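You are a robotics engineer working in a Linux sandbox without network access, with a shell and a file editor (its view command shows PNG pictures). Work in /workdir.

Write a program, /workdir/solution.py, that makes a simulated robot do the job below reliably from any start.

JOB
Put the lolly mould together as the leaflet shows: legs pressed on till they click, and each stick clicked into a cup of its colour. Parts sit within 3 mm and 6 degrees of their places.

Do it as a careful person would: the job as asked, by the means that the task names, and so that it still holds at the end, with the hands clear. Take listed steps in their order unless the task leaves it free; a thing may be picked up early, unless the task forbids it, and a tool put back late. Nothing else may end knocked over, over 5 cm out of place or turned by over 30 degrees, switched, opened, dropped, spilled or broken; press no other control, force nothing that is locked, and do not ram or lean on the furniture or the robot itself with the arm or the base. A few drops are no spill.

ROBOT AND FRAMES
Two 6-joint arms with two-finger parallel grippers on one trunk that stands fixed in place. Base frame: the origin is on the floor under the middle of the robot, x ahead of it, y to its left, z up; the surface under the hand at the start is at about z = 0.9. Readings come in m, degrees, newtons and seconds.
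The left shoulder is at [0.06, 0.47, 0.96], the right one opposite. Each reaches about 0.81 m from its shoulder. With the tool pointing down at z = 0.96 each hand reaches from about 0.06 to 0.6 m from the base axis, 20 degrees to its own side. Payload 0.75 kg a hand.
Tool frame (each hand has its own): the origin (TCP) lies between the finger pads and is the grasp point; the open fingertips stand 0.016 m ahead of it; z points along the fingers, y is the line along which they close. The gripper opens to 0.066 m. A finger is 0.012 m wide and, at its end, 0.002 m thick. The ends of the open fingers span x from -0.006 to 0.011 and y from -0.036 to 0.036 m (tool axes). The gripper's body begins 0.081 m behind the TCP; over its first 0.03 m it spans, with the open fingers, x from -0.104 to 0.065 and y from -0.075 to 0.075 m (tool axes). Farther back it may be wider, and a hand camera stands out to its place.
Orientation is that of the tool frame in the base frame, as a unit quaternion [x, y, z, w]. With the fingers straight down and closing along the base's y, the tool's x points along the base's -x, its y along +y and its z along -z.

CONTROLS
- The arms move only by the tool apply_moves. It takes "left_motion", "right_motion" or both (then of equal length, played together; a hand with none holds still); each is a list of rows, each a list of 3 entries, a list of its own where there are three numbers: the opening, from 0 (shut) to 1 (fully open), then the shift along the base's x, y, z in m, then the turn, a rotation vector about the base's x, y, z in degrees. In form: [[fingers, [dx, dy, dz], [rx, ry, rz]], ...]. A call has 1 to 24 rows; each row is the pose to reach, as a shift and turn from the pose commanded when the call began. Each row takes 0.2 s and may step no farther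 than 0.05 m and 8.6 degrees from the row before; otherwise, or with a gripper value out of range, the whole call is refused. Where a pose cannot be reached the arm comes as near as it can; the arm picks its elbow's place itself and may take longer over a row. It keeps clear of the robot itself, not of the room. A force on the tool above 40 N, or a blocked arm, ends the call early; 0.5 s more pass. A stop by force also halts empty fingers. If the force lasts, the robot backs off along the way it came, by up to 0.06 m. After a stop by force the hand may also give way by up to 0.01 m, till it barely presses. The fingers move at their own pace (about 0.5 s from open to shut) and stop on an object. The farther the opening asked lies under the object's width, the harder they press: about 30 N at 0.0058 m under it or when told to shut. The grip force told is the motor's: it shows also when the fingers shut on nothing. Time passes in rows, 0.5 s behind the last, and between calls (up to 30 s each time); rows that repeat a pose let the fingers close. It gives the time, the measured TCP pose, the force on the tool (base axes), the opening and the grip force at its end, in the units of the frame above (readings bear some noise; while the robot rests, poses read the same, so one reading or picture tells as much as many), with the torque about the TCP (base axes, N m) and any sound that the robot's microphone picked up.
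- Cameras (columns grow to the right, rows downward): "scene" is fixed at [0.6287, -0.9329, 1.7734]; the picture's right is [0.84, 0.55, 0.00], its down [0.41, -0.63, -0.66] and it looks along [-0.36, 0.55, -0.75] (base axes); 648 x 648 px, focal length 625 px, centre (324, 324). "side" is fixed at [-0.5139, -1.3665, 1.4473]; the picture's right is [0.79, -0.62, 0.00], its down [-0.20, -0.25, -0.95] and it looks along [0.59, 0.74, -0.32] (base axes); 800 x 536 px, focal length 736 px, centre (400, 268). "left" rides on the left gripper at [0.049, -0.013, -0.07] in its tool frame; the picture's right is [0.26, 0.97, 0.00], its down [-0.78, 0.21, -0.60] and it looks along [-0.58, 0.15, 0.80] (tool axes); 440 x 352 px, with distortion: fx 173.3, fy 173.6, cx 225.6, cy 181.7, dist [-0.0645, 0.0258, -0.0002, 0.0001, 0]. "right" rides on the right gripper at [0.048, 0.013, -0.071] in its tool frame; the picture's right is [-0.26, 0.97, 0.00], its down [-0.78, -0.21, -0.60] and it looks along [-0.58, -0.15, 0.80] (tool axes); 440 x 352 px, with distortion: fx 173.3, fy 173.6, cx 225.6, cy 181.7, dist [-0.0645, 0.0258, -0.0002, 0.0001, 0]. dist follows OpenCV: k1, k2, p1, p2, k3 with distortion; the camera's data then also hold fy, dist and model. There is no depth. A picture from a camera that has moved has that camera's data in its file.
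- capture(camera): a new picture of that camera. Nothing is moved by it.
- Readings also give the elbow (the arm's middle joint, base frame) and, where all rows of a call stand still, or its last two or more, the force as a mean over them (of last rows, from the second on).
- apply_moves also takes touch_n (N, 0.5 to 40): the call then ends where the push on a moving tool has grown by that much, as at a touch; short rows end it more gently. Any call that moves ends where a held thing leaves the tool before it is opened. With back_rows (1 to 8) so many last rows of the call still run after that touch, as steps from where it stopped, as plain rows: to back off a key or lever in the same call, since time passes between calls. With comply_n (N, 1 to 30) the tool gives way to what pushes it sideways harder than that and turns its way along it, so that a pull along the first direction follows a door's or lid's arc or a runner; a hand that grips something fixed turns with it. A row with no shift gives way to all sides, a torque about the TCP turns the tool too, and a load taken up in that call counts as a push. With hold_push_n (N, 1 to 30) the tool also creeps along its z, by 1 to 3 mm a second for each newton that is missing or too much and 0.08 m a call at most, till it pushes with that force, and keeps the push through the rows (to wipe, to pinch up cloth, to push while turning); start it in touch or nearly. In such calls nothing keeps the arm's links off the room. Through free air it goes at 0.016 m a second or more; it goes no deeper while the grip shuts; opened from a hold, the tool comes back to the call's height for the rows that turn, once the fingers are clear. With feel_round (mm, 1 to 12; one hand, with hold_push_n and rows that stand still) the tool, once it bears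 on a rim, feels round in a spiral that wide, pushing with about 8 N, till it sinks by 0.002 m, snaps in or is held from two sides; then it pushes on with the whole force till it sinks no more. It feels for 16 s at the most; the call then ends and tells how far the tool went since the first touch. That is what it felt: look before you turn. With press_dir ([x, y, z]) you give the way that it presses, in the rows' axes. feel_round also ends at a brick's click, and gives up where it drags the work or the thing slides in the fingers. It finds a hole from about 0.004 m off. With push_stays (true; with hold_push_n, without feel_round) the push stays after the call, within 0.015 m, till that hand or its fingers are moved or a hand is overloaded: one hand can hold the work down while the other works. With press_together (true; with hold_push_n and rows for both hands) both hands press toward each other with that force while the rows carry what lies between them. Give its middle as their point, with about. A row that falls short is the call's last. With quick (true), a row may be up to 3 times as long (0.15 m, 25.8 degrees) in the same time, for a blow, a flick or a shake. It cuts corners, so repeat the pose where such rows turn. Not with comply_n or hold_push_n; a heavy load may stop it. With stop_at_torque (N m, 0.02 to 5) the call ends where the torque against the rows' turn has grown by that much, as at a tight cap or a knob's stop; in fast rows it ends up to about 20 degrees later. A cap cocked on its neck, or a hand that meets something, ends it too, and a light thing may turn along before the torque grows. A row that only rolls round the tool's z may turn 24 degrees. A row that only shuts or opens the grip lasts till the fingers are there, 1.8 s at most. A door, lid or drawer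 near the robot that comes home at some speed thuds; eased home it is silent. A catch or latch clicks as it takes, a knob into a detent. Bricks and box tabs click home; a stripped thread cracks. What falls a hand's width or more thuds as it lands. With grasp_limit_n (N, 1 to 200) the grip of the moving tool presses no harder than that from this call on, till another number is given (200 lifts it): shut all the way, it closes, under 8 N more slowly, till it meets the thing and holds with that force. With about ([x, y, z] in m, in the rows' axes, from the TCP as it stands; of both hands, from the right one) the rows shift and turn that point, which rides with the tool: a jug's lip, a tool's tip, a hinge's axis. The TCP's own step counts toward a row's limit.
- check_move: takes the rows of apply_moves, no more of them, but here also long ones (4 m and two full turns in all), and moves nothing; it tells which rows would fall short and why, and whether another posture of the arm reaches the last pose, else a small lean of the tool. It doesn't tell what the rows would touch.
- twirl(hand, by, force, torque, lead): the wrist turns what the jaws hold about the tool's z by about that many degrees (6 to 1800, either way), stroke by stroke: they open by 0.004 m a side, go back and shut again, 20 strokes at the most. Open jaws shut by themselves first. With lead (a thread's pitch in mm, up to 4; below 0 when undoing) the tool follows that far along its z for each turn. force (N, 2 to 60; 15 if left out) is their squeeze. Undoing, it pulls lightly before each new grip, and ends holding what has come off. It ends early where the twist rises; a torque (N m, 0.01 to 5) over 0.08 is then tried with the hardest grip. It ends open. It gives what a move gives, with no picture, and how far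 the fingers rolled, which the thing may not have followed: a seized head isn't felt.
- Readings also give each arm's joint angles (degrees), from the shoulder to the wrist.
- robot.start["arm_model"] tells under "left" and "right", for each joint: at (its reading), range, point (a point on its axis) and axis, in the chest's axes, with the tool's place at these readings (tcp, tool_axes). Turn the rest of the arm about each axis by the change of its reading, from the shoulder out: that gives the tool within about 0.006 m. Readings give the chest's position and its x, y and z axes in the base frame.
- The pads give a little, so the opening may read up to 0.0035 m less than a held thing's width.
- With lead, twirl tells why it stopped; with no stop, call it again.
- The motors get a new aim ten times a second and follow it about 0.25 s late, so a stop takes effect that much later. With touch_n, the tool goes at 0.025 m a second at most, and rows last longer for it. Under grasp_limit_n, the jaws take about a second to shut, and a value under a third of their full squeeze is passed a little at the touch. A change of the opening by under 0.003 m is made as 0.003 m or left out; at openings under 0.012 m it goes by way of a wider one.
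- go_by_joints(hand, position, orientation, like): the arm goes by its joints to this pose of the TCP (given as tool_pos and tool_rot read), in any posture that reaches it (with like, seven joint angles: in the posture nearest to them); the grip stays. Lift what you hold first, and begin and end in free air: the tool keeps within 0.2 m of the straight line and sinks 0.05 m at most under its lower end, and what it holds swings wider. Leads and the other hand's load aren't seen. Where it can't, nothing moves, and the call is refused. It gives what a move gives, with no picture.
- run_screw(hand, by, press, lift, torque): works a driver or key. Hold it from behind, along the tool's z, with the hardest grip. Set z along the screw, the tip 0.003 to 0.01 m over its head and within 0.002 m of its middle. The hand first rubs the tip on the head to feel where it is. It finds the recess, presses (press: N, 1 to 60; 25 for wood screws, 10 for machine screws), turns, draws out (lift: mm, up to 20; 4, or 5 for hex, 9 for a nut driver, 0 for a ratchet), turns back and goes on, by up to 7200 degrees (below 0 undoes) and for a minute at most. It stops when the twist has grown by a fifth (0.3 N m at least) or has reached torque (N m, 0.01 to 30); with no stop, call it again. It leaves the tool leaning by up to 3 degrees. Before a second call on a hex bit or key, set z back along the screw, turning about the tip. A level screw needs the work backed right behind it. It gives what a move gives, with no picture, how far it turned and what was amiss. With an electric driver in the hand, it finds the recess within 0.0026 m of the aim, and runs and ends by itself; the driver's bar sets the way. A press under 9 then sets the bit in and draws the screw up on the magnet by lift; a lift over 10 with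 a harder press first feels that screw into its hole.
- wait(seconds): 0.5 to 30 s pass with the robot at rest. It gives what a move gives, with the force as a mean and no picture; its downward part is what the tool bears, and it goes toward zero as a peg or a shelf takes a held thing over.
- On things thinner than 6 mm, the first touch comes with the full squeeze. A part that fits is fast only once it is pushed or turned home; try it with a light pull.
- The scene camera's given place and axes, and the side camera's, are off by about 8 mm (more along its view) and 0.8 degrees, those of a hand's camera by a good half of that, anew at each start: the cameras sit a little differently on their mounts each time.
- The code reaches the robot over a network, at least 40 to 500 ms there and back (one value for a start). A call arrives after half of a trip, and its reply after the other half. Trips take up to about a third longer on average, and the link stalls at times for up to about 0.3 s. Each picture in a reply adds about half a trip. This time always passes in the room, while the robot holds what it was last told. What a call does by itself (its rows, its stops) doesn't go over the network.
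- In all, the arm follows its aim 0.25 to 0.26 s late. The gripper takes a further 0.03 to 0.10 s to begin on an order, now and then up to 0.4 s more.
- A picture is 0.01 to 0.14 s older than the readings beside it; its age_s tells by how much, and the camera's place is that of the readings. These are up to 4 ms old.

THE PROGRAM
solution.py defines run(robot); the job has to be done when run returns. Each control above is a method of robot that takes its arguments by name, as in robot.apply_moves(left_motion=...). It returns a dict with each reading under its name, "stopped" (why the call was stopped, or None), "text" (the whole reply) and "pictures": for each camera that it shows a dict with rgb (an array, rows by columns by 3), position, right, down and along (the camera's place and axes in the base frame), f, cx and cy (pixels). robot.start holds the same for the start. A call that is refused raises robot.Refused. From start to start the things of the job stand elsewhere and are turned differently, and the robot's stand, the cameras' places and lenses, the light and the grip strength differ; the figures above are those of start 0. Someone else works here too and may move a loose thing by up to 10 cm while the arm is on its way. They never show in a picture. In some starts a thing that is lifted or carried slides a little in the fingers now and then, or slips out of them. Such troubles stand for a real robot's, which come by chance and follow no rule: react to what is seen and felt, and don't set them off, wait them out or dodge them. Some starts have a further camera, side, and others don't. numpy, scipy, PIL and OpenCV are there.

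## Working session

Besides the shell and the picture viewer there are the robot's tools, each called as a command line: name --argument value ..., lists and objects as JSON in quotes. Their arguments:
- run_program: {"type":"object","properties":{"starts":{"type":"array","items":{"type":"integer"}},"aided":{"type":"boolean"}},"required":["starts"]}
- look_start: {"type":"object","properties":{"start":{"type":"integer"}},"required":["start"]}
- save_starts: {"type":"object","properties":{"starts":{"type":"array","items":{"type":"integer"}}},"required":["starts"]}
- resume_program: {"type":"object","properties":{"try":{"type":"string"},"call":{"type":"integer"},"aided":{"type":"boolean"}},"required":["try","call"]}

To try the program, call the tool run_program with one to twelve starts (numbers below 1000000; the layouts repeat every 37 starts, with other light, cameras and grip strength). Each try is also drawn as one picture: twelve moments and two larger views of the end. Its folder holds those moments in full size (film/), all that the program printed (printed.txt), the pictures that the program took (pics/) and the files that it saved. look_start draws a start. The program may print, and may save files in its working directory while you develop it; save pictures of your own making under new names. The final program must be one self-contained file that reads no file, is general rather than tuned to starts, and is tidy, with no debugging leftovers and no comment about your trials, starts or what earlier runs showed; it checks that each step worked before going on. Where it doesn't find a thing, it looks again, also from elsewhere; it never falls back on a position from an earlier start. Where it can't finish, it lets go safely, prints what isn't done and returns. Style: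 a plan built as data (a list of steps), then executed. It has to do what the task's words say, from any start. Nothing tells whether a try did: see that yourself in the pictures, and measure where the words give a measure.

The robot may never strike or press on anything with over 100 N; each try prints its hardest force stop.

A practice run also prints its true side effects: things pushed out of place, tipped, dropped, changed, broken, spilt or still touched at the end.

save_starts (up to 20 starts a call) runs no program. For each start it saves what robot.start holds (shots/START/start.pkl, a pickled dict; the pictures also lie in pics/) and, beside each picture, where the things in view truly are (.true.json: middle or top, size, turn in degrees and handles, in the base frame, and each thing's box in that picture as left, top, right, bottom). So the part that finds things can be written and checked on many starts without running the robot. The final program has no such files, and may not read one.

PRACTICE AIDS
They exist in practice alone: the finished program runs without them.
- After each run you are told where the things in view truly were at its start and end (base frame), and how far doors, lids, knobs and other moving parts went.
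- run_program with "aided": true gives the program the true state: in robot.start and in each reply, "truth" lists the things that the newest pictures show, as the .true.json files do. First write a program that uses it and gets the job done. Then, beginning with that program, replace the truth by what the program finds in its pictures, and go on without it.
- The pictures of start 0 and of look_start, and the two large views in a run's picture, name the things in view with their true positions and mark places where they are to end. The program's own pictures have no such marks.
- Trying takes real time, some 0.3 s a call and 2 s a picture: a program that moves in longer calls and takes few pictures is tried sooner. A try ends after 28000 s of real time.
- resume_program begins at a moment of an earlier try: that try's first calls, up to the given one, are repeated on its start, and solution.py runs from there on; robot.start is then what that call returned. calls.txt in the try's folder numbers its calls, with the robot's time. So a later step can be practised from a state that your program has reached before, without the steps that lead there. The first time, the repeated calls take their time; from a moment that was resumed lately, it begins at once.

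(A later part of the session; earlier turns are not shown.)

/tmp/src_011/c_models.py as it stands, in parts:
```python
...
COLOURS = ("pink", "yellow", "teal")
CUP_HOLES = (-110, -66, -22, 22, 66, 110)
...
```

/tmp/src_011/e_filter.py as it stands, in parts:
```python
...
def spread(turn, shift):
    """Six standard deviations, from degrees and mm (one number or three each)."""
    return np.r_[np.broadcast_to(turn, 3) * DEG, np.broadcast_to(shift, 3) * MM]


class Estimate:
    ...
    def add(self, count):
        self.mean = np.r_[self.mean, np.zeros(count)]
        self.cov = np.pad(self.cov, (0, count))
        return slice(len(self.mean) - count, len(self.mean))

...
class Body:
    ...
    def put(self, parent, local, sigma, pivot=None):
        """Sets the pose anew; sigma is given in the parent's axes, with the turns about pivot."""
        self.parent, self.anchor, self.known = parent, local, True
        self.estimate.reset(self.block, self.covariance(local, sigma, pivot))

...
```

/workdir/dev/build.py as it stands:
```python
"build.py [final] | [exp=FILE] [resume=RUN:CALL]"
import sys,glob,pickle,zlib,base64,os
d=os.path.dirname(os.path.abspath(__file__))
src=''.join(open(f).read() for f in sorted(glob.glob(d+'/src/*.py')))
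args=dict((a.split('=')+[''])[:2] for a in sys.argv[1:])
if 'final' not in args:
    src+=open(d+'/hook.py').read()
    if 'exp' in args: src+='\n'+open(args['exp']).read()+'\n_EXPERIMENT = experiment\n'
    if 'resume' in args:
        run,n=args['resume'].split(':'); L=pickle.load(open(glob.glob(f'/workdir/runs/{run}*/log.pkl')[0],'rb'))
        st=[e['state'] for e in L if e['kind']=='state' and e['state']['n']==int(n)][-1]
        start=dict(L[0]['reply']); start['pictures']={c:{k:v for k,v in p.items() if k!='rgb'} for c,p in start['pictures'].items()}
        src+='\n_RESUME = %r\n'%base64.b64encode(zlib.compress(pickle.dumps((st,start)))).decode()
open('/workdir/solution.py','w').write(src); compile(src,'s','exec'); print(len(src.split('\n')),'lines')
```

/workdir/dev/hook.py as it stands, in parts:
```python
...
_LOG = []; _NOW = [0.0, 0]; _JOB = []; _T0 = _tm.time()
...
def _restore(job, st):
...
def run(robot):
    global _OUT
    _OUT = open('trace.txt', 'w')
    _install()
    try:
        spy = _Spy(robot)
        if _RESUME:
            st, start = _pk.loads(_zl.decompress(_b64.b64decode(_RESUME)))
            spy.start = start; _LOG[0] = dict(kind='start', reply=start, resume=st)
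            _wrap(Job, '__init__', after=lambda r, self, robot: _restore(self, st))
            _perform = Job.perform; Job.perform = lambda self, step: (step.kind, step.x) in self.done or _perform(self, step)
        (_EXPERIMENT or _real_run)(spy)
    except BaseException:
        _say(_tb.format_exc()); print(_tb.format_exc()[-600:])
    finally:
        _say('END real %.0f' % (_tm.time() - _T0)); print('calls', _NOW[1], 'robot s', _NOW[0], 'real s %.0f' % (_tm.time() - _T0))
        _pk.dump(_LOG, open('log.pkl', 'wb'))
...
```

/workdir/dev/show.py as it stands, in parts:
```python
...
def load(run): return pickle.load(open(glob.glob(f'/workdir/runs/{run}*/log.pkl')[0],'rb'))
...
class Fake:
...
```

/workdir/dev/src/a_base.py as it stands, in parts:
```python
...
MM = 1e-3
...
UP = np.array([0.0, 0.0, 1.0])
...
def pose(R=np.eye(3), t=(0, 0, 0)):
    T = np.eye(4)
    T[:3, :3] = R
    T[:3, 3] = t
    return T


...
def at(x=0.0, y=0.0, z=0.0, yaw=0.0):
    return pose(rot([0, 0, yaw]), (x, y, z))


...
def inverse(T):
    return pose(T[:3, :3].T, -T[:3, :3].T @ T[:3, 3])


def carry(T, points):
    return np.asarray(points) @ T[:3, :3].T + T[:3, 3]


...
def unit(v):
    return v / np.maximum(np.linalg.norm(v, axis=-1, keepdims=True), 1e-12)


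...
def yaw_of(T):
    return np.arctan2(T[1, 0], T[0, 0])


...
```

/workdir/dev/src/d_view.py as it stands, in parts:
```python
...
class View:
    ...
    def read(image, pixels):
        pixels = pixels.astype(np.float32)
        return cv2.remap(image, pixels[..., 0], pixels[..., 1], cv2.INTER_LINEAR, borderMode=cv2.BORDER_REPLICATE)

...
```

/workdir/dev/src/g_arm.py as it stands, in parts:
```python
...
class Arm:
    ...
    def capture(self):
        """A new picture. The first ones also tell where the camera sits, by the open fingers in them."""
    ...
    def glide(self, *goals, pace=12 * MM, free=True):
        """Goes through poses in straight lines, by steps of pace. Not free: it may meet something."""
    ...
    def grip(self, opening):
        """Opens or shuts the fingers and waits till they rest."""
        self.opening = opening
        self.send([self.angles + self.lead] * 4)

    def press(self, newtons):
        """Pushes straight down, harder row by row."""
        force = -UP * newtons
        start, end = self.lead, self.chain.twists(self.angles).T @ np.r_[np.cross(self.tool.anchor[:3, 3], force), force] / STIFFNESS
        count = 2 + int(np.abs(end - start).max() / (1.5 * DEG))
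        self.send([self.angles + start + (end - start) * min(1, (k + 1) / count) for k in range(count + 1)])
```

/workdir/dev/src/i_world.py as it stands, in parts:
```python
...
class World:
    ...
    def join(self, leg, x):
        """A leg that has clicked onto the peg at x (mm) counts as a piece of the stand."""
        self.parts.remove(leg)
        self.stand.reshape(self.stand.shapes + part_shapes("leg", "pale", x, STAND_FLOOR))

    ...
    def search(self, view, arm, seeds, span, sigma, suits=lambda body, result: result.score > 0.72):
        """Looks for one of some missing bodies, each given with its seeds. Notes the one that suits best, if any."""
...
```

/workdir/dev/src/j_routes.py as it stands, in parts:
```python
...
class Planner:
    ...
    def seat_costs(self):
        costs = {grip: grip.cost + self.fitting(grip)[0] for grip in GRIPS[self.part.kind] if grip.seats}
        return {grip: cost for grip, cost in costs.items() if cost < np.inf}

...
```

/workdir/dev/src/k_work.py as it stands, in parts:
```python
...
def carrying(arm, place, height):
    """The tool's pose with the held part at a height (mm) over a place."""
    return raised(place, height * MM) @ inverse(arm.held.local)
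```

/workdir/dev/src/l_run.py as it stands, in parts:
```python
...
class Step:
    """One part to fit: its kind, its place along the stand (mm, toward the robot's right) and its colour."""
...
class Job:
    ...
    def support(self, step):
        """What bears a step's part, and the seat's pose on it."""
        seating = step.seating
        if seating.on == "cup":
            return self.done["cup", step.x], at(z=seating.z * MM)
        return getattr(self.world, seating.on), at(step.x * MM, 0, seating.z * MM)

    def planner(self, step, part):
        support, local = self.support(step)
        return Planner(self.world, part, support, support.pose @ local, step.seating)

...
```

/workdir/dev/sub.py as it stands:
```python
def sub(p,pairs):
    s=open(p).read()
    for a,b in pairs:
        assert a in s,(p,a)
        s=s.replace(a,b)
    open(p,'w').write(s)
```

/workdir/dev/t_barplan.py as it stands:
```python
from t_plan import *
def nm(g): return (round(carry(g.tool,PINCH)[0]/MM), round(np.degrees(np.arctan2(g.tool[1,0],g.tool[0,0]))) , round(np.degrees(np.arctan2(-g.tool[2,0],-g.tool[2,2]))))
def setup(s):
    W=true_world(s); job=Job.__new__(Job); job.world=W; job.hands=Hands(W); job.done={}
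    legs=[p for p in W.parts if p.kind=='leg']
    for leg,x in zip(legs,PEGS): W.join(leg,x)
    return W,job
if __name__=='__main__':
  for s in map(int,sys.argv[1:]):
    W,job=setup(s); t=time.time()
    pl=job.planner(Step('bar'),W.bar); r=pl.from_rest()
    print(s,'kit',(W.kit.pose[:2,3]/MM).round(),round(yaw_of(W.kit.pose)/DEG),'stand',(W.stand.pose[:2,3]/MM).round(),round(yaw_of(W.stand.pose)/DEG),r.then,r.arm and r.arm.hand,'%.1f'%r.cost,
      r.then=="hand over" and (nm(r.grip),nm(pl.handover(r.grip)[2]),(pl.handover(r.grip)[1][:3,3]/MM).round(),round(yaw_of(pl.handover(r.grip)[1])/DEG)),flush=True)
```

```bash
cd /workdir/dev; cat > t_seats.py <<'E'
from t_barplan import *
for s in map(int,sys.argv[1:]):
    line=[]
    for order in (-1,1):
        W,job=setup(s); z=spread(0,0); W.bar.put(W.stand,at(z=.0855),z); W.seated.add(W.bar); out=[]
        for kind in ('cup','stick'):
            for x,col in list(zip(CUP_HOLES,COLOURS*2))[::order]:
                st=Step(kind,x,col); p=next(p for p in W.parts if p.kind==kind and p.colour==col and p not in W.seated)
                pl=job.planner(st,p); c=sorted(pl.seat_costs.values()); out.append('%2.0f/%d'%(c[0],len(c)) if c else ' -/0')
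                p.put(*job.support(st),z); W.seated.add(p); job.done[kind,x]=p
            out.append('|')
        line.append(' '.join(out))
    print('%2d RL %s  LR %s'%(s,*line),flush=True)
E
(python3 t_seats.py 32 23 31 18 2 14 5 25 > /tmp/b1.txt 2>&1 &); python3 t_seats.py 36 30 12 29 11 7 27 0 > /tmp/b2.txt 2>&1; sleep 15; cat /tmp/b1.txt /tmp/b2.txt
```

```text
32 RL  3/10  4/9  4/7  4/2  4/1  4/1 |  0/9  0/9  0/8  1/8  1/7  3/7 |  LR  4/7  4/6  3/8  3/9  3/7  5/3 |  2/7  1/7  1/8  0/8  0/9  0/9 |
23 RL  3/10  4/10  4/10  4/10  4/9  3/10 |  0/10  0/10  0/10  0/10  0/10  0/10 |  LR  3/10  3/10  3/10  3/10  4/9  4/9 |  0/10  0/10  0/10  0/10  0/10  0/10 |
31 RL  4/8  4/10  4/10  4/10  4/9  4/10 |  0/10  0/10  0/10  0/10  0/10  0/10 |  LR  3/10  3/10  3/10  4/4  4/4  5/2 |  0/10  0/10  0/10  0/10  0/10  0/10 |
18 RL  4/10  4/10  4/10  4/10  4/9  4/10 |  0/10  0/10  0/10  0/10  0/10  0/10 |  LR  3/10  3/10  3/10  4/7  4/4  4/4 |  0/10  0/10  0/10  0/10  0/10  0/10 |
 2 RL  3/10  4/10  4/10  4/10  4/9  3/3 |  0/10  0/10  0/10  0/10  0/9  0/9 |  LR  3/9  3/10  3/10  3/10  3/9  4/5 |  0/9  0/9  0/10  0/10  0/10  0/10 |
14 RL  3/10  4/10  4/10  3/10  3/3  3/3 |  0/10  0/10  0/10  0/9  0/9  0/8 |  LR  3/9  3/6  3/7  3/10  3/9  3/10 |  0/8  0/9  0/9  0/10  0/10  0/10 |
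 5 RL  3/10  4/10  4/10  3/10  3/8  3/3 |  0/10  0/10  0/10  0/10  0/10  0/9 |  LR  3/9  3/8  3/7  3/7  3/8  4/4 |  0/9  0/10  0/10  0/10  0/10  0/10 |
25 RL  3/10  4/10  4/10  4/10  4/9  4/10 |  0/10  0/10  0/10  0/10  0/10  0/10 |  LR  3/10  3/10  3/10  4/10  4/9  4/4 |  0/10  0/10  0/10  0/10  0/10  0/10 |
36 RL  3/10  4/10  3/10  3/10  3/9  3/10 |  0/10  0/10  0/10  0/10  0/10  0/10 |  LR  3/10  3/10  3/8  3/8  3/9  3/10 |  0/10  0/10  0/10  0/10  0/10  0/10 |
30 RL  3/10  4/10  3/10  3/10  3/9  3/10 |  0/10  0/10  0/10  0/10  0/10  0/10 |  LR  3/10  3/10  3/10  3/7  3/8  3/10 |  0/10  0/10  0/10  0/10  0/10  0/10 |
12 RL  3/10  4/10  4/10  4/10  4/9  4/10 |  0/10  0/10  0/10  0/10  0/10  0/10 |  LR  3/10  3/10  4/10  4/10  4/5  4/4 |  0/10  0/10  0/10  0/10  0/10  0/10 |
29 RL  3/10  4/10  4/10  4/10  3/9  3/10 |  0/10  0/10  0/10  0/10  0/10  0/10 |  LR  3/10  3/7  3/7  3/10  3/9  4/10 |  0/10  0/10  0/10  0/10  0/10  0/10 |
11 RL  3/10  4/8  4/10  4/10  4/9  4/10 |  0/10  0/10  0/10  0/10  0/10  0/10 |  LR  3/10  3/9  3/8  4/10  4/9  4/4 |  0/10  0/10  0/10  0/10  0/10  0/10 |
 7 RL  3/10  4/10  4/10  3/10  3/9  3/9 |  0/10  0/10  0/10  0/10  0/10  0/10 |  LR  3/10  3/9  3/7  3/6  3/7  4/4 |  0/10  0/10  0/10  0/10  0/10  0/10 |
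27 RL  3/10  4/10  4/10  4/10  3/9  3/10 |  0/10  0/10  0/10  0/10  0/10  0/10 |  LR  3/10  3/10  3/9  3/10  3/5  4/4 |  0/10  0/10  0/10  0/10  0/10  0/10 |
 0 RL  3/10  4/10  4/10  4/7  4/9  3/10 |  0/10  0/10  0/10  0/10  0/10  0/10 |  LR  3/10  3/10  3/10  3/10  3/9  4/4 |  0/10  0/10  0/10  0/10  0/10  0/10 |
```

```bash
cd /workdir/dev; cat > exp2.py <<'E'
def experiment(robot):
    job = Job(robot); W = job.world; arm = W.right; part = arm.held
    step = Step("stick", -66, "yellow"); support, local = job.support(step)
    local = local @ at(yaw=yaw_of(inverse(support.pose @ local) @ part.pose))
    def truth(tag):
        rep = robot.capture(camera="right")
        near = [t for t in rep["truth"] if abs(t["centre"][1] + 0.137) < 0.015 and t["centre"][2] > 0.96]
        print(tag, "clicks", arm.clicks, "F", arm.force, "z %.1f" % (arm.tool.anchor[2, 3] / MM), [{k: v for k, v in t.items() if k not in ("box", "handles")} for t in near])
    arm.glide(carrying(arm, support.pose @ local, 0), pace=5 * MM, free=False); truth("lowered")
    arm.press(23); truth("pressed 23")
    arm.press(0); truth("eased")
    arm.grip(arm.hold.span); truth("let go")
    robot.capture(camera="left"); robot.capture(camera="scene")
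    arm.grip(0); truth("regripped")
    arm.press(23); truth("pressed 23")
    arm.press(27); truth("pressed 27")
    arm.press(0); arm.grip(arm.hold.span); truth("let go")
E
python3 build.py exp=exp2.py resume=012_start64:403; sed -n 400,406p /workdir/runs/012_start64/calls.txt | cut -c1-100
```

```text
2151 lines
400 761.2 s apply_moves
401 761.3 s capture
402 764.1 s apply_moves
403 764.2 s capture
404 766.8 s apply_moves
405 768.2 s apply_moves
406 769.4 s apply_moves
```

resume_program --try "012_start64" --call 403 --aided true

```text
start 64: the program ran to its end; ended at 764 s after 0 calls; force stops 0; side effects: lolly stick is still touched; picture: runs/013_start64/film.png
truly, at the start (base frame, m): mould stand middle [0.38, -0.207, 0.908], turned -87.0 degrees; holder bar middle [0.306, 0.22, 0.919], turned -90.0 degrees; lolly cup middle [0.482, 0.186, 0.939], turned -5.0 degrees; lolly cup middle [0.427, 0.07, 0.943], turned -90.0 degrees; lolly cup middle [0.427, 0.37, 0.943], turned -90.0 degrees; lolly cup middle [0.427, 0.19, 0.943], turned -90.0 degrees; lolly cup middle [0.427, 0.31, 0.943], turned -90.0 degrees; lolly cup middle [0.427, 0.13, 0.943], turned -90.0 degrees; stand leg middle [0.303, 0.411, 0.955], turned -90.0 degrees; stand leg middle [0.303, 0.029, 0.955], turned -90.0 degrees; lolly stick middle [0.367, 0.13, 0.951], turned -90.0 degrees; lolly stick middle [0.367, 0.31, 0.951], turned -90.0 degrees; lolly stick middle [0.367, 0.19, 0.951], turned -90.0 degrees; lolly stick middle [0.367, 0.37, 0.951], turned -90.0 degrees; lolly stick middle [0.26, -0.189, 0.92], turned -101.0 degrees; lolly stick middle [0.367, 0.25, 0.951], turned -90.0 degrees
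truly, at the end (base frame, m): mould stand middle [0.389, -0.203, 0.908], turned -87.0 degrees; holder bar middle [0.388, -0.203, 0.991], turned -87.0 degrees; lolly cup middle [0.388, -0.223, 0.971], turned -19.0 degrees; lolly cup middle [0.391, -0.269, 0.971], turned -180.0 degrees; lolly cup middle [0.385, -0.18, 0.971], turned -105.0 degrees; lolly cup middle [0.381, -0.093, 0.971], turned -86.0 degrees; lolly cup middle [0.385, -0.137, 0.971], turned -86.0 degrees; lolly cup middle [0.394, -0.312, 0.971], turned -136.0 degrees; stand leg middle [0.38, -0.057, 0.953], turned -102.0 degrees; stand leg middle [0.397, -0.349, 0.953], turned 123.0 degrees; lolly stick middle [0.388, -0.223, 1.006], turned -163.0 degrees; lolly stick middle [0.383, -0.135, 1.019], turned 93.0 degrees; lolly stick middle [0.394, -0.312, 1.006], turned 159.0 degrees; lolly stick middle [0.366, 0.371, 0.951], turned -90.0 degrees; lolly stick middle [0.391, -0.269, 1.006], turned 95.0 degrees; lolly stick middle [0.385, -0.18, 1.006], turned 95.0 degrees
 1840, in __init__
    self.world = World(robot)
                 ~~~~~^^^^^^^
  File "solution.py", line 1123, in __init__
    self.arms = self.left, self.right = [Arm(robot, self.estimate, hand) for hand in HANDS]
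                                         ~~~^^^^^^^^^^^^^^^^^^^^^^^^^^^^
  File "solution.py", line 842, in __init__
    self.lens = View(picture)
                ~~~~^^^^^^^^^
  File "solution.py", line 368, in __init__
    self.image = cv2.GaussianBlur(np.asarray(picture["rgb"], np.float32), (0, 0), 0.7)
                                             ~~~~~~~^^^^^^^
KeyError: 'rgb'

calls 0 robot s 0.0 real s 1456
```

```bash
cd /workdir/dev; python3 - <<'E'
from sub import sub
sub('hook.py',[("            spy.start = start; _LOG[0]","            for p in start['pictures'].values(): p['rgb'] = np.zeros((352, 440, 3), np.uint8)\n            spy.start = start; _LOG[0]")])
E
python3 build.py exp=exp2.py resume=012_start64:403
```

```text
2152 lines
```

resume_program --try "012_start64" --call 403 --aided true

```text
start 64: the program ran to its end; ended at 778 s after 19 calls; force stops 0; side effects: none; picture: runs/014_start64/film.png
truly, at the start (base frame, m): mould stand middle [0.38, -0.207, 0.908], turned -87.0 degrees; holder bar middle [0.306, 0.22, 0.919], turned -90.0 degrees; lolly cup middle [0.482, 0.186, 0.939], turned -5.0 degrees; lolly cup middle [0.427, 0.07, 0.943], turned -90.0 degrees; lolly cup middle [0.427, 0.37, 0.943], turned -90.0 degrees; lolly cup middle [0.427, 0.19, 0.943], turned -90.0 degrees; lolly cup middle [0.427, 0.31, 0.943], turned -90.0 degrees; lolly cup middle [0.427, 0.13, 0.943], turned -90.0 degrees; stand leg middle [0.303, 0.411, 0.955], turned -90.0 degrees; stand leg middle [0.303, 0.029, 0.955], turned -90.0 degrees; lolly stick middle [0.367, 0.13, 0.951], turned -90.0 degrees; lolly stick middle [0.367, 0.31, 0.951], turned -90.0 degrees; lolly stick middle [0.367, 0.19, 0.951], turned -90.0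 degrees; lolly stick middle [0.367, 0.37, 0.951], turned -90.0 degrees; lolly stick middle [0.26, -0.189, 0.92], turned -101.0 degrees; lolly stick middle [0.367, 0.25, 0.951], turned -90.0 degrees
truly, at the end (base frame, m): mould stand middle [0.387, -0.203, 0.908], turned -86.0 degrees; holder bar middle [0.386, -0.203, 0.991], turned -86.0 degrees; lolly cup middle [0.387, -0.223, 0.971], turned -19.0 degrees; lolly cup middle [0.39, -0.269, 0.971], turned -179.0 degrees; lolly cup middle [0.384, -0.18, 0.971], turned -105.0 degrees; lolly cup middle [0.379, -0.094, 0.971], turned -85.0 degrees; lolly cup middle [0.382, -0.137, 0.971], turned -86.0 degrees; lolly cup middle [0.393, -0.312, 0.971], turned -135.0 degrees; stand leg middle [0.378, -0.058, 0.953], turned -101.0 degrees; stand leg middle [0.397, -0.349, 0.953], turned 123.0 degrees; lolly stick middle [0.387, -0.223, 1.006], turned -162.0 degrees; lolly stick middle [0.382, -0.137, 1.006], turned 93.0 degrees; lolly stick middle [0.393, -0.312, 1.006], turned 160.0 degrees; lolly stick middle [0.366, 0.371, 0.951], turned -90.0 degrees; lolly stick middle [0.39, -0.269, 1.006], turned 95.0 degrees; lolly stick middle [0.384, -0.18, 1.006], turned 96.0 degrees
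lolly stick', 'centre': [0.383, -0.136, 1.011], 'size': [0.039, 0.039, 0.095], 'yaw': 93.0, 'tilt': 0, 'foot_top_z': [0.963, 1.058]}]
pressed 23 clicks 1 F [-2.3 -3.8 14.4] z 1048.7 [{'name': 'lolly cup', 'centre': [0.381, -0.137, 0.971], 'size': [0.038, 0.036, 0.078], 'yaw': -86.0, 'tilt': 0, 'foot_top_z': [0.932, 1.01]}, {'name': 'lolly stick', 'centre': [0.381, -0.137, 1.006], 'size': [0.039, 0.039, 0.095], 'yaw': 93.0, 'tilt': 0, 'foot_top_z': [0.958, 1.053]}]
eased clicks 1 F [-1.5  0.1  0.7] z 1049.0 [{'name': 'lolly cup', 'centre': [0.382, -0.137, 0.971], 'size': [0.038, 0.036, 0.078], 'yaw': -86.0, 'tilt': 0, 'foot_top_z': [0.932, 1.01]}, {'name': 'lolly stick', 'centre': [0.382, -0.137, 1.006], 'size': [0.039, 0.039, 0.095], 'yaw': 93.0, 'tilt': 0, 'foot_top_z': [0.958, 1.053]}]
let go clicks 1 F [-1.2  0.4 -0.7] z 1049.0 [{'name': 'lolly cup', 'centre': [0.382, -0.137, 0.971], 'size': [0.038, 0.036, 0.078], 'yaw': -86.0, 'tilt': 0, 'foot_top_z': [0.932, 1.01]}, {'name': 'lolly stick', 'centre': [0.382, -0.137, 1.006], 'size': [0.039, 0.039, 0.095], 'yaw': 93.0, 'tilt': 0, 'foot_top_z': [0.958, 1.053]}]
regripped clicks 1 F [ 1.1  0.7 -0.6] z 1049.4 [{'name': 'lolly cup', 'centre': [0.382, -0.137, 0.972], 'size': [0.038, 0.036, 0.078], 'yaw': -86.0, 'tilt': 0, 'foot_top_z': [0.932, 1.011]}, {'name': 'lolly stick', 'centre': [0.382, -0.137, 1.006], 'size': [0.039, 0.039, 0.095], 'yaw': 93.0, 'tilt': 0, 'foot_top_z': [0.959, 1.054]}]
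pressed 23 clicks 1 F [ 0.5  0.6 18.9] z 1048.7 [{'name': 'lolly cup', 'centre': [0.382, -0.137, 0.971], 'size': [0.038, 0.036, 0.078], 'yaw': -86.0, 'tilt': 0, 'foot_top_z': [0.932, 1.01]}, {'name': 'lolly stick', 'centre': [0.382, -0.137, 1.006], 'size': [0.039, 0.039, 0.095], 'yaw': 93.0, 'tilt': 0, 'foot_top_z': [0.958, 1.053]}]
pressed 27 clicks 1 F [ 1.4  0.8 20. ] z 1046.4 [{'name': 'lolly cup', 'centre': [0.382, -0.137, 0.971], 'size': [0.038, 0.036, 0.078], 'yaw': -86.0, 'tilt': 1, 'foot_top_z': [0.932, 1.01]}, {'name': 'lolly stick', 'centre': [0.381, -0.137, 1.006], 'size': [0.039, 0.039, 0.095], 'yaw': 93.0, 'tilt': 1, 'foot_top_z': [0.958, 1.053]}]
let go clicks 1 F [-0.1  0.6 -0.9] z 1046.7 [{'name': 'lolly cup', 'centre': [0.382, -0.137, 0.971], 'size': [0.038, 0.036, 0.078], 'yaw': -86.0, 'tilt': 0, 'foot_top_z': [0.932, 1.01]}, {'name': 'lolly stick', 'centre': [0.382, -0.137, 1.006], 'size': [0.039, 0.039, 0.095], 'yaw': 93.0, 'tilt': 0, 'foot_top_z': [0.958, 1.053]}]
calls 422 robot s 778.2 real s 71
```

```bash
cd /workdir/dev; python3 - <<'E'
from show import *
L=load('012_start64')
calls=[(e['n'],e['kind'],e['kw']) for e in L if e.get('n') and 404<=e['n']<=452]
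open('exp2.py','w').write('''
CALLS = %r
def experiment(robot):
    out = open("truth.txt", "w")
    for n, kind, kw in CALLS:
        rep = getattr(robot, kind)(**kw)
        if kind == "capture": continue
        t = robot.capture(camera="right")["truth"]
        near = [t for t in t if abs(t["centre"][1] + 0.137) < 0.015 and t["centre"][2] > 0.96]
        print(n, "snap" in rep["text"], "F", rep["right_wrist_force"], "z %%.1f" %% (rep["right_tool_pos"][2] / MM), [(t["name"][6:], t["centre"], t["tilt"], t["foot_top_z"]) for t in near], file=out, flush=True)
''' % calls)
E
python3 build.py exp=exp2.py
```

```text
2143 lines
```

resume_program --try "012_start64" --call 403 --aided true

```text
start 64: the program ran to its end; ended at 825 s after 91 calls; force stops 0; side effects: lolly stick is still touched; picture: runs/015_start64/film.png
truly, at the start (base frame, m): mould stand middle [0.38, -0.207, 0.908], turned -87.0 degrees; holder bar middle [0.306, 0.22, 0.919], turned -90.0 degrees; lolly cup middle [0.482, 0.186, 0.939], turned -5.0 degrees; lolly cup middle [0.427, 0.07, 0.943], turned -90.0 degrees; lolly cup middle [0.427, 0.37, 0.943], turned -90.0 degrees; lolly cup middle [0.427, 0.19, 0.943], turned -90.0 degrees; lolly cup middle [0.427, 0.31, 0.943], turned -90.0 degrees; lolly cup middle [0.427, 0.13, 0.943], turned -90.0 degrees; stand leg middle [0.303, 0.411, 0.955], turned -90.0 degrees; stand leg middle [0.303, 0.029, 0.955], turned -90.0 degrees; lolly stick middle [0.367, 0.13, 0.951], turned -90.0 degrees; lolly stick middle [0.367, 0.31, 0.951], turned -90.0 degrees; lolly stick middle [0.367, 0.19, 0.951], turned -90.0 degrees; lolly stick middle [0.367, 0.37, 0.951], turned -90.0 degrees; lolly stick middle [0.26,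 -0.189, 0.92], turned -101.0 degrees; lolly stick middle [0.367, 0.25, 0.951], turned -90.0 degrees
truly, at the end (base frame, m): mould stand middle [0.388, -0.204, 0.908], turned -87.0 degrees; holder bar middle [0.387, -0.204, 0.992], turned -87.0 degrees; lolly cup middle [0.389, -0.224, 0.972], turned -19.0 degrees; lolly cup middle [0.392, -0.27, 0.972], turned -180.0 degrees; lolly cup middle [0.387, -0.181, 0.972], turned -105.0 degrees; lolly cup middle [0.382, -0.094, 0.972], turned -86.0 degrees; lolly cup middle [0.385, -0.138, 0.972], turned -84.0 degrees; lolly cup middle [0.395, -0.313, 0.972], turned -136.0 degrees; stand leg middle [0.379, -0.058, 0.953], turned -102.0 degrees; stand leg middle [0.396, -0.349, 0.953], turned 123.0 degrees; lolly stick middle [0.386, -0.224, 1.006], turned -163.0 degrees; lolly stick middle [0.375, -0.135, 1.011], turned 61.0 degrees; lolly stick middle [0.392, -0.313, 1.006], turned 159.0 degrees; lolly stick middle [0.366, 0.371, 0.951], turned -90.0 degrees; lolly stick middle [0.389, -0.27, 1.006], turned 95.0 degrees; lolly stick middle [0.383, -0.181, 1.006], turned 95.0 degrees
calls 91 robot s 825.2 real s 320
```

```bash
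cat /workdir/runs/015_start64/truth.txt | tr -d "[]'(),"
```

```text
404 False F 4.2 6.5 3.7 z 1055.2 cup 0.385 -0.137 0.971 0 0.932 1.01 stick 0.382 -0.135 1.012 0 0.964 1.059
405 False F 1.0 0.0 18.1 z 1053.5 cup 0.386 -0.137 0.971 3 0.931 1.011 stick 0.381 -0.136 1.01 3 0.962 1.059
406 False F 2.0 2.8 22.2 z 1052.5 cup 0.385 -0.137 0.971 2 0.931 1.011 stick 0.381 -0.136 1.01 3 0.962 1.059
407 False F 1.4 1.2 19.9 z 1041.2 cup 0.385 -0.137 0.971 2 0.932 1.011 stick 0.381 -0.136 1.01 4 0.961 1.059
408 False F -2.1 -2.9 -1.8 z 1041.9 cup 0.384 -0.138 0.971 0 0.932 1.01 stick 0.382 -0.136 1.011 4 0.962 1.06
409 False F 0.2 -0.3 -4.8 z 1064.9 cup 0.384 -0.138 0.971 0 0.932 1.01 stick 0.383 -0.135 1.034 3 0.985 1.083
411 False F 0.4 -0.2 3.4 z 1054.0 cup 0.384 -0.138 0.971 0 0.932 1.01 stick 0.382 -0.136 1.024 0 0.976 1.072
412 False F 0.2 1.3 4.3 z 1041.6 cup 0.384 -0.138 0.971 0 0.932 1.01 stick 0.382 -0.138 1.011 1 0.964 1.059
413 False F 0.0 0.1 -5.2 z 1053.0 cup 0.383 -0.138 0.971 0 0.932 1.01 stick 0.381 -0.138 1.023 0 0.975 1.07
415 False F -4.6 -7.2 -4.6 z 1105.1 cup 0.383 -0.138 0.971 0 0.932 1.01 stick 0.38 -0.139 1.075 0 1.027 1.123
416 False F -3.9 -6.9 -4.9 z 1105.4 cup 0.383 -0.138 0.971 0 0.932 1.01 stick 0.38 -0.138 1.075 0 1.028 1.123
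417 False F -4.1 -9.0 -5.8 z 1105.5 cup 0.383 -0.138 0.971 0 0.932 1.01 stick 0.381 -0.137 1.077 1 1.029 1.125
419 False F 4.9 9.0 3.1 z 1054.3 cup 0.383 -0.138 0.971 0 0.932 1.01 stick 0.384 -0.137 1.026 2 0.977 1.074
421 False F 6.8 9.0 2.6 z 1053.9 cup 0.383 -0.138 0.971 0 0.932 1.01 stick 0.382 -0.135 1.026 3 0.977 1.075
422 False F -4.9 -7.5 -3.4 z 1053.2 cup 0.383 -0.138 0.971 0 0.932 1.01 stick 0.381 -0.136 1.025 3 0.976 1.074
423 False F -0.8 0.6 6.5 z 1040.1 cup 0.384 -0.137 0.971 1 0.932 1.011 stick 0.381 -0.134 1.012 3 0.963 1.061
424 False F -2.9 -4.9 16.1 z 1038.6 cup 0.384 -0.137 0.971 2 0.932 1.011 stick 0.381 -0.134 1.011 4 0.962 1.06
425 False F 4.3 3.1 20.2 z 1035.4 cup 0.383 -0.137 0.971 2 0.932 1.011 stick 0.38 -0.134 1.011 4 0.962 1.06
426 False F 3.1 1.7 25.8 z 1032.0 cup 0.383 -0.138 0.971 1 0.932 1.011 stick 0.38 -0.135 1.011 4 0.961 1.06
427 False F 2.5 3.8 0.4 z 1032.5 cup 0.383 -0.138 0.971 1 0.932 1.011 stick 0.38 -0.135 1.011 4 0.962 1.06
428 False F -0.1 -0.2 -4.7 z 1052.4 cup 0.383 -0.137 0.971 0 0.932 1.01 stick 0.379 -0.134 1.031 3 0.982 1.08
430 False F 4.6 7.6 1.5 z 1046.4 cup 0.383 -0.136 0.971 0 0.932 1.01 stick 0.377 -0.13 1.027 6 0.976 1.077
431 False F -1.2 -3.3 -0.6 z 1046.1 cup 0.383 -0.136 0.971 0 0.932 1.01 stick 0.377 -0.131 1.026 6 0.976 1.076
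432 False F 0.5 3.0 5.8 z 1032.1 cup 0.384 -0.136 0.971 1 0.932 1.01 stick 0.377 -0.132 1.013 5 0.963 1.062
433 False F 2.8 5.2 22.4 z 1031.1 cup 0.385 -0.137 0.971 4 0.931 1.012 stick 0.377 -0.133 1.011 3 0.962 1.06
434 False F 3.0 4.1 25.0 z 1031.0 cup 0.385 -0.137 0.971 4 0.931 1.012 stick 0.376 -0.133 1.011 3 0.962 1.06
435 False F 1.7 2.4 28.4 z 1030.9 cup 0.384 -0.137 0.971 4 0.931 1.011 stick 0.376 -0.133 1.011 3 0.962 1.06
436 False F -4.1 -4.7 -1.1 z 1031.9 cup 0.384 -0.137 0.971 1 0.932 1.011 stick 0.377 -0.134 1.012 3 0.963 1.061
437 False F 0.2 -0.5 -4.6 z 1042.4 cup 0.383 -0.137 0.971 0 0.932 1.01 stick 0.376 -0.135 1.023 3 0.974 1.072
439 False F 5.1 8.9 2.5 z 1046.1 cup 0.383 -0.137 0.971 0 0.932 1.01 stick 0.376 -0.133 1.026 4 0.977 1.076
440 False F 1.2 0.8 3.0 z 1033.0 cup 0.383 -0.137 0.971 0 0.932 1.01 stick 0.375 -0.132 1.013 4 0.964 1.062
441 False F 0.1 -1.1 19.8 z 1030.9 cup 0.384 -0.137 0.971 2 0.931 1.011 stick 0.375 -0.132 1.012 4 0.962 1.061
442 False F 0.6 0.5 22.4 z 1030.8 cup 0.384 -0.137 0.971 3 0.931 1.011 stick 0.374 -0.132 1.012 5 0.962 1.061
443 False F 1.7 0.7 26.7 z 1030.7 cup 0.384 -0.137 0.971 4 0.931 1.011 stick 0.374 -0.132 1.012 5 0.962 1.061
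444 False F -1.5 -3.8 -3.1 z 1031.6 cup 0.384 -0.137 0.972 3 0.932 1.012 stick 0.374 -0.133 1.012 6 0.963 1.062
445 False F -0.3 0.3 -4.8 z 1046.0 cup 0.383 -0.137 0.971 0 0.932 1.01 stick 0.379 -0.133 1.027 6 0.977 1.076
447 False F 4.7 7.9 2.0 z 1046.5 cup 0.383 -0.137 0.971 0 0.932 1.01 stick 0.378 -0.132 1.027 6 0.977 1.077
448 False F 4.8 8.9 1.7 z 1045.9 cup 0.383 -0.137 0.971 0 0.932 1.01 stick 0.377 -0.134 1.026 6 0.977 1.076
449 False F 0.2 0.6 4.0 z 1032.2 cup 0.383 -0.137 0.971 0 0.932 1.01 stick 0.377 -0.135 1.013 6 0.963 1.062
450 False F -0.8 -4.0 17.3 z 1030.9 cup 0.386 -0.138 0.972 6 0.931 1.013 stick 0.376 -0.135 1.012 5 0.962 1.061
451 False F 0.1 -2.4 23.3 z 1030.8 cup 0.386 -0.138 0.972 5 0.931 1.013 stick 0.375 -0.135 1.011 5 0.962 1.061
452 False F -1.6 -0.8 28.8 z 1030.6 cup 0.385 -0.138 0.972 6 0.931 1.012 stick 0.375 -0.135 1.011 5 0.962 1.061
```

```bash
cd /workdir/dev; cat > t_push.py <<'E'
import sys,re,glob
for f in sorted(sum((glob.glob(f'/workdir/runs/{a}*/trace.txt') for a in sys.argv[1:]),[])):
    L=open(f).read().split('\n'); out=[]; ups=[]; n=0; low=None
    for l in L:
        if 'SEAT' in l: out.append(' '+l.split()[3 if 'leg' in l or 'bar' in l else 4][0].upper())
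        m=re.search(r'off ([\d.]+) up (-?[\d.]+)',l)
        if m: up=float(m[2])
        if ' press (' in l and '(0,)' not in l: n+=1
        if 'PUSHED' in l:
            out[-1]+=('%.1f'%up if out[-1][1] in 'SL' else '')+'p'*n+('' if 'True' in l else '!'); n=0
    print(f.split('/')[-2][:12],''.join(out))
E
python3 t_push.py 009 010 011 012
```

```text
009_start51  L5.7pp L15.5!4.4p B C C C C C C S0.8p S0.0p S1.1p S1.2p S4.3!0.7p S3.7!-1.1p
009_start60  L6.7pp L4.3p B!!!!! C C C C C C S0.7p S-0.2p S4.0!4.1!3.9!0.6p S0.4p S-0.0p S0.6p
009_start66  L6.2pp L6.0pp B C C C C C C S-0.7p S1.5p S1.2p S0.2p S0.6p S0.6p
009_start73  L12.4!6.7pp L6.4pp B C C C C C C S0.1p S0.9p S5.1!0.6p S0.7p S1.1p S-0.0p
010_start50  L5.3p L6.0p B B B C C C C C C C S1.5p S0.6p S4.3!4.4!4.6!0.4p S S0.6p S0.5p S-0.7p
010_start58  L6.6pp L L L L
010_start59  L L7.4pp L6.7pp B C C C C C C S1.1p S S0.5p S0.8p S S0.9p
010_start70  L7.3pp L7.0p B B C C C C C C C S0.7p S0.8p S-0.3p S1.5p S0.2p
011_start75  L11.1!7.8pp L6.4p B C C C C C C S0.3p S0.6p S4.5!4.6!4.6!1.1p S1.1p S0.8p S-0.2p
011_start76  L5.7p L4.8pp B C C C C C C S0.2p S4.5!0.4p S3.8!4.5!5.9!1.3p S1.0p S2.4p S1.1p
011_start77  L5.8pp L7.6pp B C C C C C C S2.5ppp!2.9ppp!4.1!-0.3p S0.7p S4.8!4.9!4.8!1.0p S0.4p S0.9p S1.5p
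011_start78  L7.1pp L7.4pp B C C C C C C S0.7p S-0.5p S-0.3p S0.9p S0.5p S1.7p
011_start80  L6.6pp L7.7pp B C C C C C C C S5.3!5.3!5.3!1.3p S-0.0p S0.8p S0.9p S3.5!3.5!3.4!2.8ppp!4.1!3.8!4.1!-0.5p S3.3!3.2ppp!3.8!0.8p
011_start81  L6.3pp L7.7p B C C C C C C C S-0.4p S0.7p S0.8p S-0.7p S1.1p S0.1p
012_start46  L11.1!7.4pp L5.5pp B C C C C C C C S-0.1p S-0.0p S0.4p S0.6p S0.3p S2.7ppp!2.8ppp!1.0p
012_start48  L6.4pp L7.9p B C C C C C C S5.0!0.2p S0.5p S0.1p S0.8p S0.3p S4.0!-0.2p
012_start49  L6.8p L11.1!5.6p B C C C C C C S4.5!0.1p S-0.6p S-0.1p S0.9p S-0.7p S0.3p
012_start55  L7.0pp L5.7p B C C C C C C S-0.6p S1.3p S0.1p S4.4!1.8p S0.3p S-0.0p
012_start57  L6.8p L5.7p B C C C C C C S-0.3p S0.5p S-0.2p S0.1p S0.4p S1.2p
012_start63  L6.4pp L7.3p B! C C C C C C S0.3p S0.4p S0.5p S4.7!4.5!4.2!1.1p S0.7p S0.4p
012_start64  L11.0!11.0!11.8!8.2pp L9.5pp B C C C C C C S4.4!4.8!4.8!4.5!4.7!4.4!4.7!1.3p S0.4p S0.1p S0.7p S2.4ppp!3.3! S2.0ppp!1.3ppp!0.7ppp!0.1ppp!-0.7ppp!0.9ppp!0.4ppp!-0.1ppp! S1.3p
012_start67  L7.4pp L6.4pp B C C C C C C S0.3p S1.0p S4.3!3.5!3.8!-1.0p S0.1p S0.9p S0.5p
012_start68  L7.3pp L6.1pp
012_start69  L8.5p L9.6p B C C C C C S0.8p S0.7p S0.7p S0.6p S4.7!0.3p
012_start71  L7.0pp L10.0pp B C C C C C C S0.1p S-0.1p S-0.4p S0.5p S1.4p S1.6p
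012_start97  L5.6pp L6.0p B C C C C C C S0.3p S0.8p S0.5p S0.5p S0.8p S1.2p
```

```bash
cd /workdir/dev; cat > t_stick.py <<'E'
from show import *
def rows(run):
    L=load(run); job=Job(Fake(L[0]['reply'])); W=job.world; last=None; out=[]
    for e in L:
        if e['kind']=='capture': last=e
        if e['kind']!='state' or e['tag']!='watch right' or 'truth' not in last['reply']: continue
        st=e['state']; st=dict(st,steps=[]); _restore(job,st); p=W.right.held
        if not p or p.kind!='stick': continue
        cups=[c for c in W.seated if c.kind=='cup' and np.linalg.norm((c.pose-p.pose)[:2,3])<.012]
        if not cups: continue
        c=cups[0]; T=last['reply']['truth']; mid=carry(p.pose,[0,0,.0475]); cm=carry(c.pose,[0,0,.039])
        ts=min((t for t in T if t['name']=='lolly stick'),key=lambda t:np.linalg.norm(t['centre']-mid)); tc=min((t for t in T if t['name']=='lolly cup'),key=lambda t:np.linalg.norm(t['centre']-cm))
        err=((mid-cm)-(np.array(ts['centre'])-tc['centre']))/MM; h=unit(W.right.tool.pose[:3,2]*[1,1,0]); side=np.cross(UP,h)
        lean=np.degrees(np.arccos(-W.right.tool.pose[2,2]))
        out.append((run,last['n'],p.colour,round(lean),round(np.degrees(np.arctan2(h[1],h[0]))),round((ts['centre'][2]-1.006)/MM),err@h,err@side,err[2],ts['tilt'],round(np.degrees(np.arccos(min(1,p.pose[2,2]))))))
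    return out
if __name__=='__main__':
    for run in sys.argv[1:]:
        for r in rows(run):
            if r[5]<30: print('%s %3d %-6s lean %2d head %4d up %2d  err fwd %5.1f side %5.1f z %5.1f tilt true %d est %d'%r)
E
python3 t_stick.py 009_start51 009_start60 009_start66 009_start73 010_start50 010_start59 010_start70
```

```text
Traceback (most recent call last):
  File "/workdir/dev/t_stick.py", line 19, in <module>
    for r in rows(run):
             ~~~~^^^^^
  File "/workdir/dev/t_stick.py", line 7, in rows
    st=e['state']; st=dict(st,steps=[]); _restore(job,st); p=W.right.held
                                         ^^^^^^^^
NameError: name '_restore' is not defined
```

```bash
cd /workdir/dev; sed -i '1a from show import _restore' t_stick.py; python3 t_stick.py 009_start51 009_start60 009_start66 009_start73 010_start50 010_start59 010_start70
```

```text
009_start51 282 pink   lean 40 head   25 up 13  err fwd   0.5 side   0.5 z  -1.3 tilt true 1 est 0
009_start51 309 yellow lean 48 head   11 up 11  err fwd   2.7 side   0.3 z  -1.9 tilt true 1 est 0
009_start51 340 teal   lean 31 head    9 up  9  err fwd  -0.3 side   0.6 z  -1.2 tilt true 1 est 0
009_start51 369 pink   lean 32 head   -5 up 12  err fwd  -0.1 side   0.2 z  -0.6 tilt true 1 est 1
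009_start51 480 yellow lean 41 head   -6 up 17  err fwd   2.0 side  -0.4 z  -1.8 tilt true 1 est 1
009_start51 484 yellow lean 41 head   -7 up 11  err fwd   2.0 side   0.5 z  -2.8 tilt true 2 est 1
009_start51 513 teal   lean 43 head    9 up 17  err fwd   3.9 side  -0.7 z  -2.4 tilt true 1 est 1
009_start51 517 teal   lean 42 head   10 up 15  err fwd   2.5 side  -0.0 z  -3.4 tilt true 2 est 1
009_start60 280 pink   lean 50 head   13 up 15  err fwd   3.7 side  -1.3 z  -2.6 tilt true 1 est 0
009_start60 296 yellow lean 42 head   12 up 15  err fwd   1.3 side  -0.2 z  -2.5 tilt true 1 est 1
009_start60 313 teal   lean 54 head  -64 up 16  err fwd   2.2 side  -0.0 z  -2.7 tilt true 1 est 2
009_start60 318 teal   lean 56 head  -63 up 15  err fwd   2.9 side   0.2 z  -2.6 tilt true 1 est 2
009_start60 323 teal   lean 58 head  -63 up 16  err fwd   4.1 side  -0.5 z  -3.3 tilt true 1 est 1
009_start60 328 teal   lean 59 head  -63 up 15  err fwd   3.9 side   0.4 z  -2.3 tilt true 1 est 1
009_start60 358 pink   lean 32 head   -3 up 16  err fwd   1.5 side  -0.8 z  -1.5 tilt true 1 est 0
009_start60 384 yellow lean 42 head   -3 up 14  err fwd   2.4 side  -0.3 z  -1.6 tilt true 1 est 1
009_start60 412 teal   lean 31 head   58 up 15  err fwd   1.4 side   0.2 z  -1.6 tilt true 1 est 0
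009_start66 236 pink   lean 34 head   15 up 15  err fwd   1.8 side   0.1 z  -2.6 tilt true 0 est 1
009_start66 251 yellow lean 31 head   -2 up 14  err fwd   1.6 side  -0.5 z  -2.2 tilt true 0 est 1
009_start66 266 teal   lean 48 head  -32 up 16  err fwd  -0.5 side   0.3 z  -0.6 tilt true 1 est 1
009_start66 290 pink   lean 32 head   44 up 13  err fwd   1.4 side  -0.9 z  -1.5 tilt true 1 est 0
009_start66 317 yellow lean 41 head   -2 up 13  err fwd   1.3 side   0.3 z  -1.9 tilt true 1 est 0
009_start66 334 teal   lean 56 head  -47 up  9  err fwd   1.5 side   0.6 z  -0.2 tilt true 0 est 0
009_start73 240 pink   lean 48 head   28 up 13  err fwd   2.2 side   0.0 z  -1.8 tilt true 2 est 1
009_start73 242 pink   lean 50 head   29 up 15  err fwd   2.7 side  -0.9 z  -2.1 tilt true 0 est 1
009_start73 259 yellow lean 74 head  -30 up 13  err fwd  -0.1 side   1.6 z  -1.0 tilt true 1 est 0
009_start73 276 teal   lean 56 head  -45 up 13  err fwd   1.9 side  -0.4 z  -1.8 tilt true 1 est 1
009_start73 281 teal   lean 57 head  -46 up 11  err fwd   1.7 side  -0.2 z  -1.4 tilt true 1 est 1
009_start73 309 pink   lean 31 head   60 up 15  err fwd   2.0 side  -0.6 z  -1.3 tilt true 2 est 1
009_start73 336 yellow lean 42 head  -14 up 14  err fwd   1.7 side  -0.3 z  -0.9 tilt true 1 est 1
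009_start73 363 teal   lean 32 head   60 up 15  err fwd   2.0 side  -0.8 z  -2.5 tilt true 1 est 0
010_start50 281 pink   lean 41 head   30 up 13  err fwd   1.5 side   0.0 z  -1.3 tilt true 2 est 1
010_start50 295 yellow lean 32 head   15 up 11  err fwd   2.2 side   0.1 z  -0.9 tilt true 0 est 0
010_start50 311 teal   lean 55 head  -61 up 13  err fwd   3.8 side  -0.5 z  -2.1 tilt true 1 est 1
010_start50 315 teal   lean 57 head  -61 up 12  err fwd   4.2 side   0.2 z  -2.4 tilt true 1 est 1
010_start50 318 teal   lean 57 head  -61 up 11  err fwd   3.9 side  -0.0 z  -2.5 tilt true 1 est 1
010_start50 323 teal   lean 57 head  -61 up 15  err fwd   4.6 side   0.1 z  -2.3 tilt true 0 est 1
010_start50 376 pink   lean 23 head   12 up 17  err fwd   0.1 side  -0.8 z  -1.6 tilt true 1 est 1
010_start50 403 yellow lean 33 head   -1 up 14  err fwd   1.5 side   1.0 z  -1.6 tilt true 1 est 0
010_start50 431 teal   lean 33 head   61 up 15  err fwd   3.2 side  -0.7 z  -3.6 tilt true 1 est 0
010_start59 260 pink   lean 32 head   18 up 15  err fwd   1.6 side   0.4 z  -2.3 tilt true 1 est 0
010_start59 326 yellow lean 41 head    4 up 14  err fwd   1.0 side   0.5 z  -1.7 tilt true 0 est 0
010_start59 341 teal   lean 40 head    4 up 15  err fwd   1.8 side   0.0 z  -1.1 tilt true 1 est 1
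010_start59 728 teal   lean 57 head  -35 up 14  err fwd   1.3 side   0.0 z  -1.2 tilt true 1 est 1
010_start70 254 pink   lean 33 head   46 up 14  err fwd   1.3 side  -0.9 z  -1.0 tilt true 0 est 0
010_start70 288 yellow lean 42 head   46 up 13  err fwd  -0.6 side  -0.7 z  -1.2 tilt true 0 est 0
010_start70 303 teal   lean 42 head   30 up 14  err fwd   2.1 side  -0.1 z  -2.0 tilt true 1 est 1
010_start70 328 pink   lean 33 head   16 up 14  err fwd   1.3 side  -0.4 z  -2.5 tilt true 0 est 1
010_start70 592 teal   lean 50 head   16 up 13  err fwd   2.8 side  -0.4 z  -2.0 tilt true 1 est 1
```

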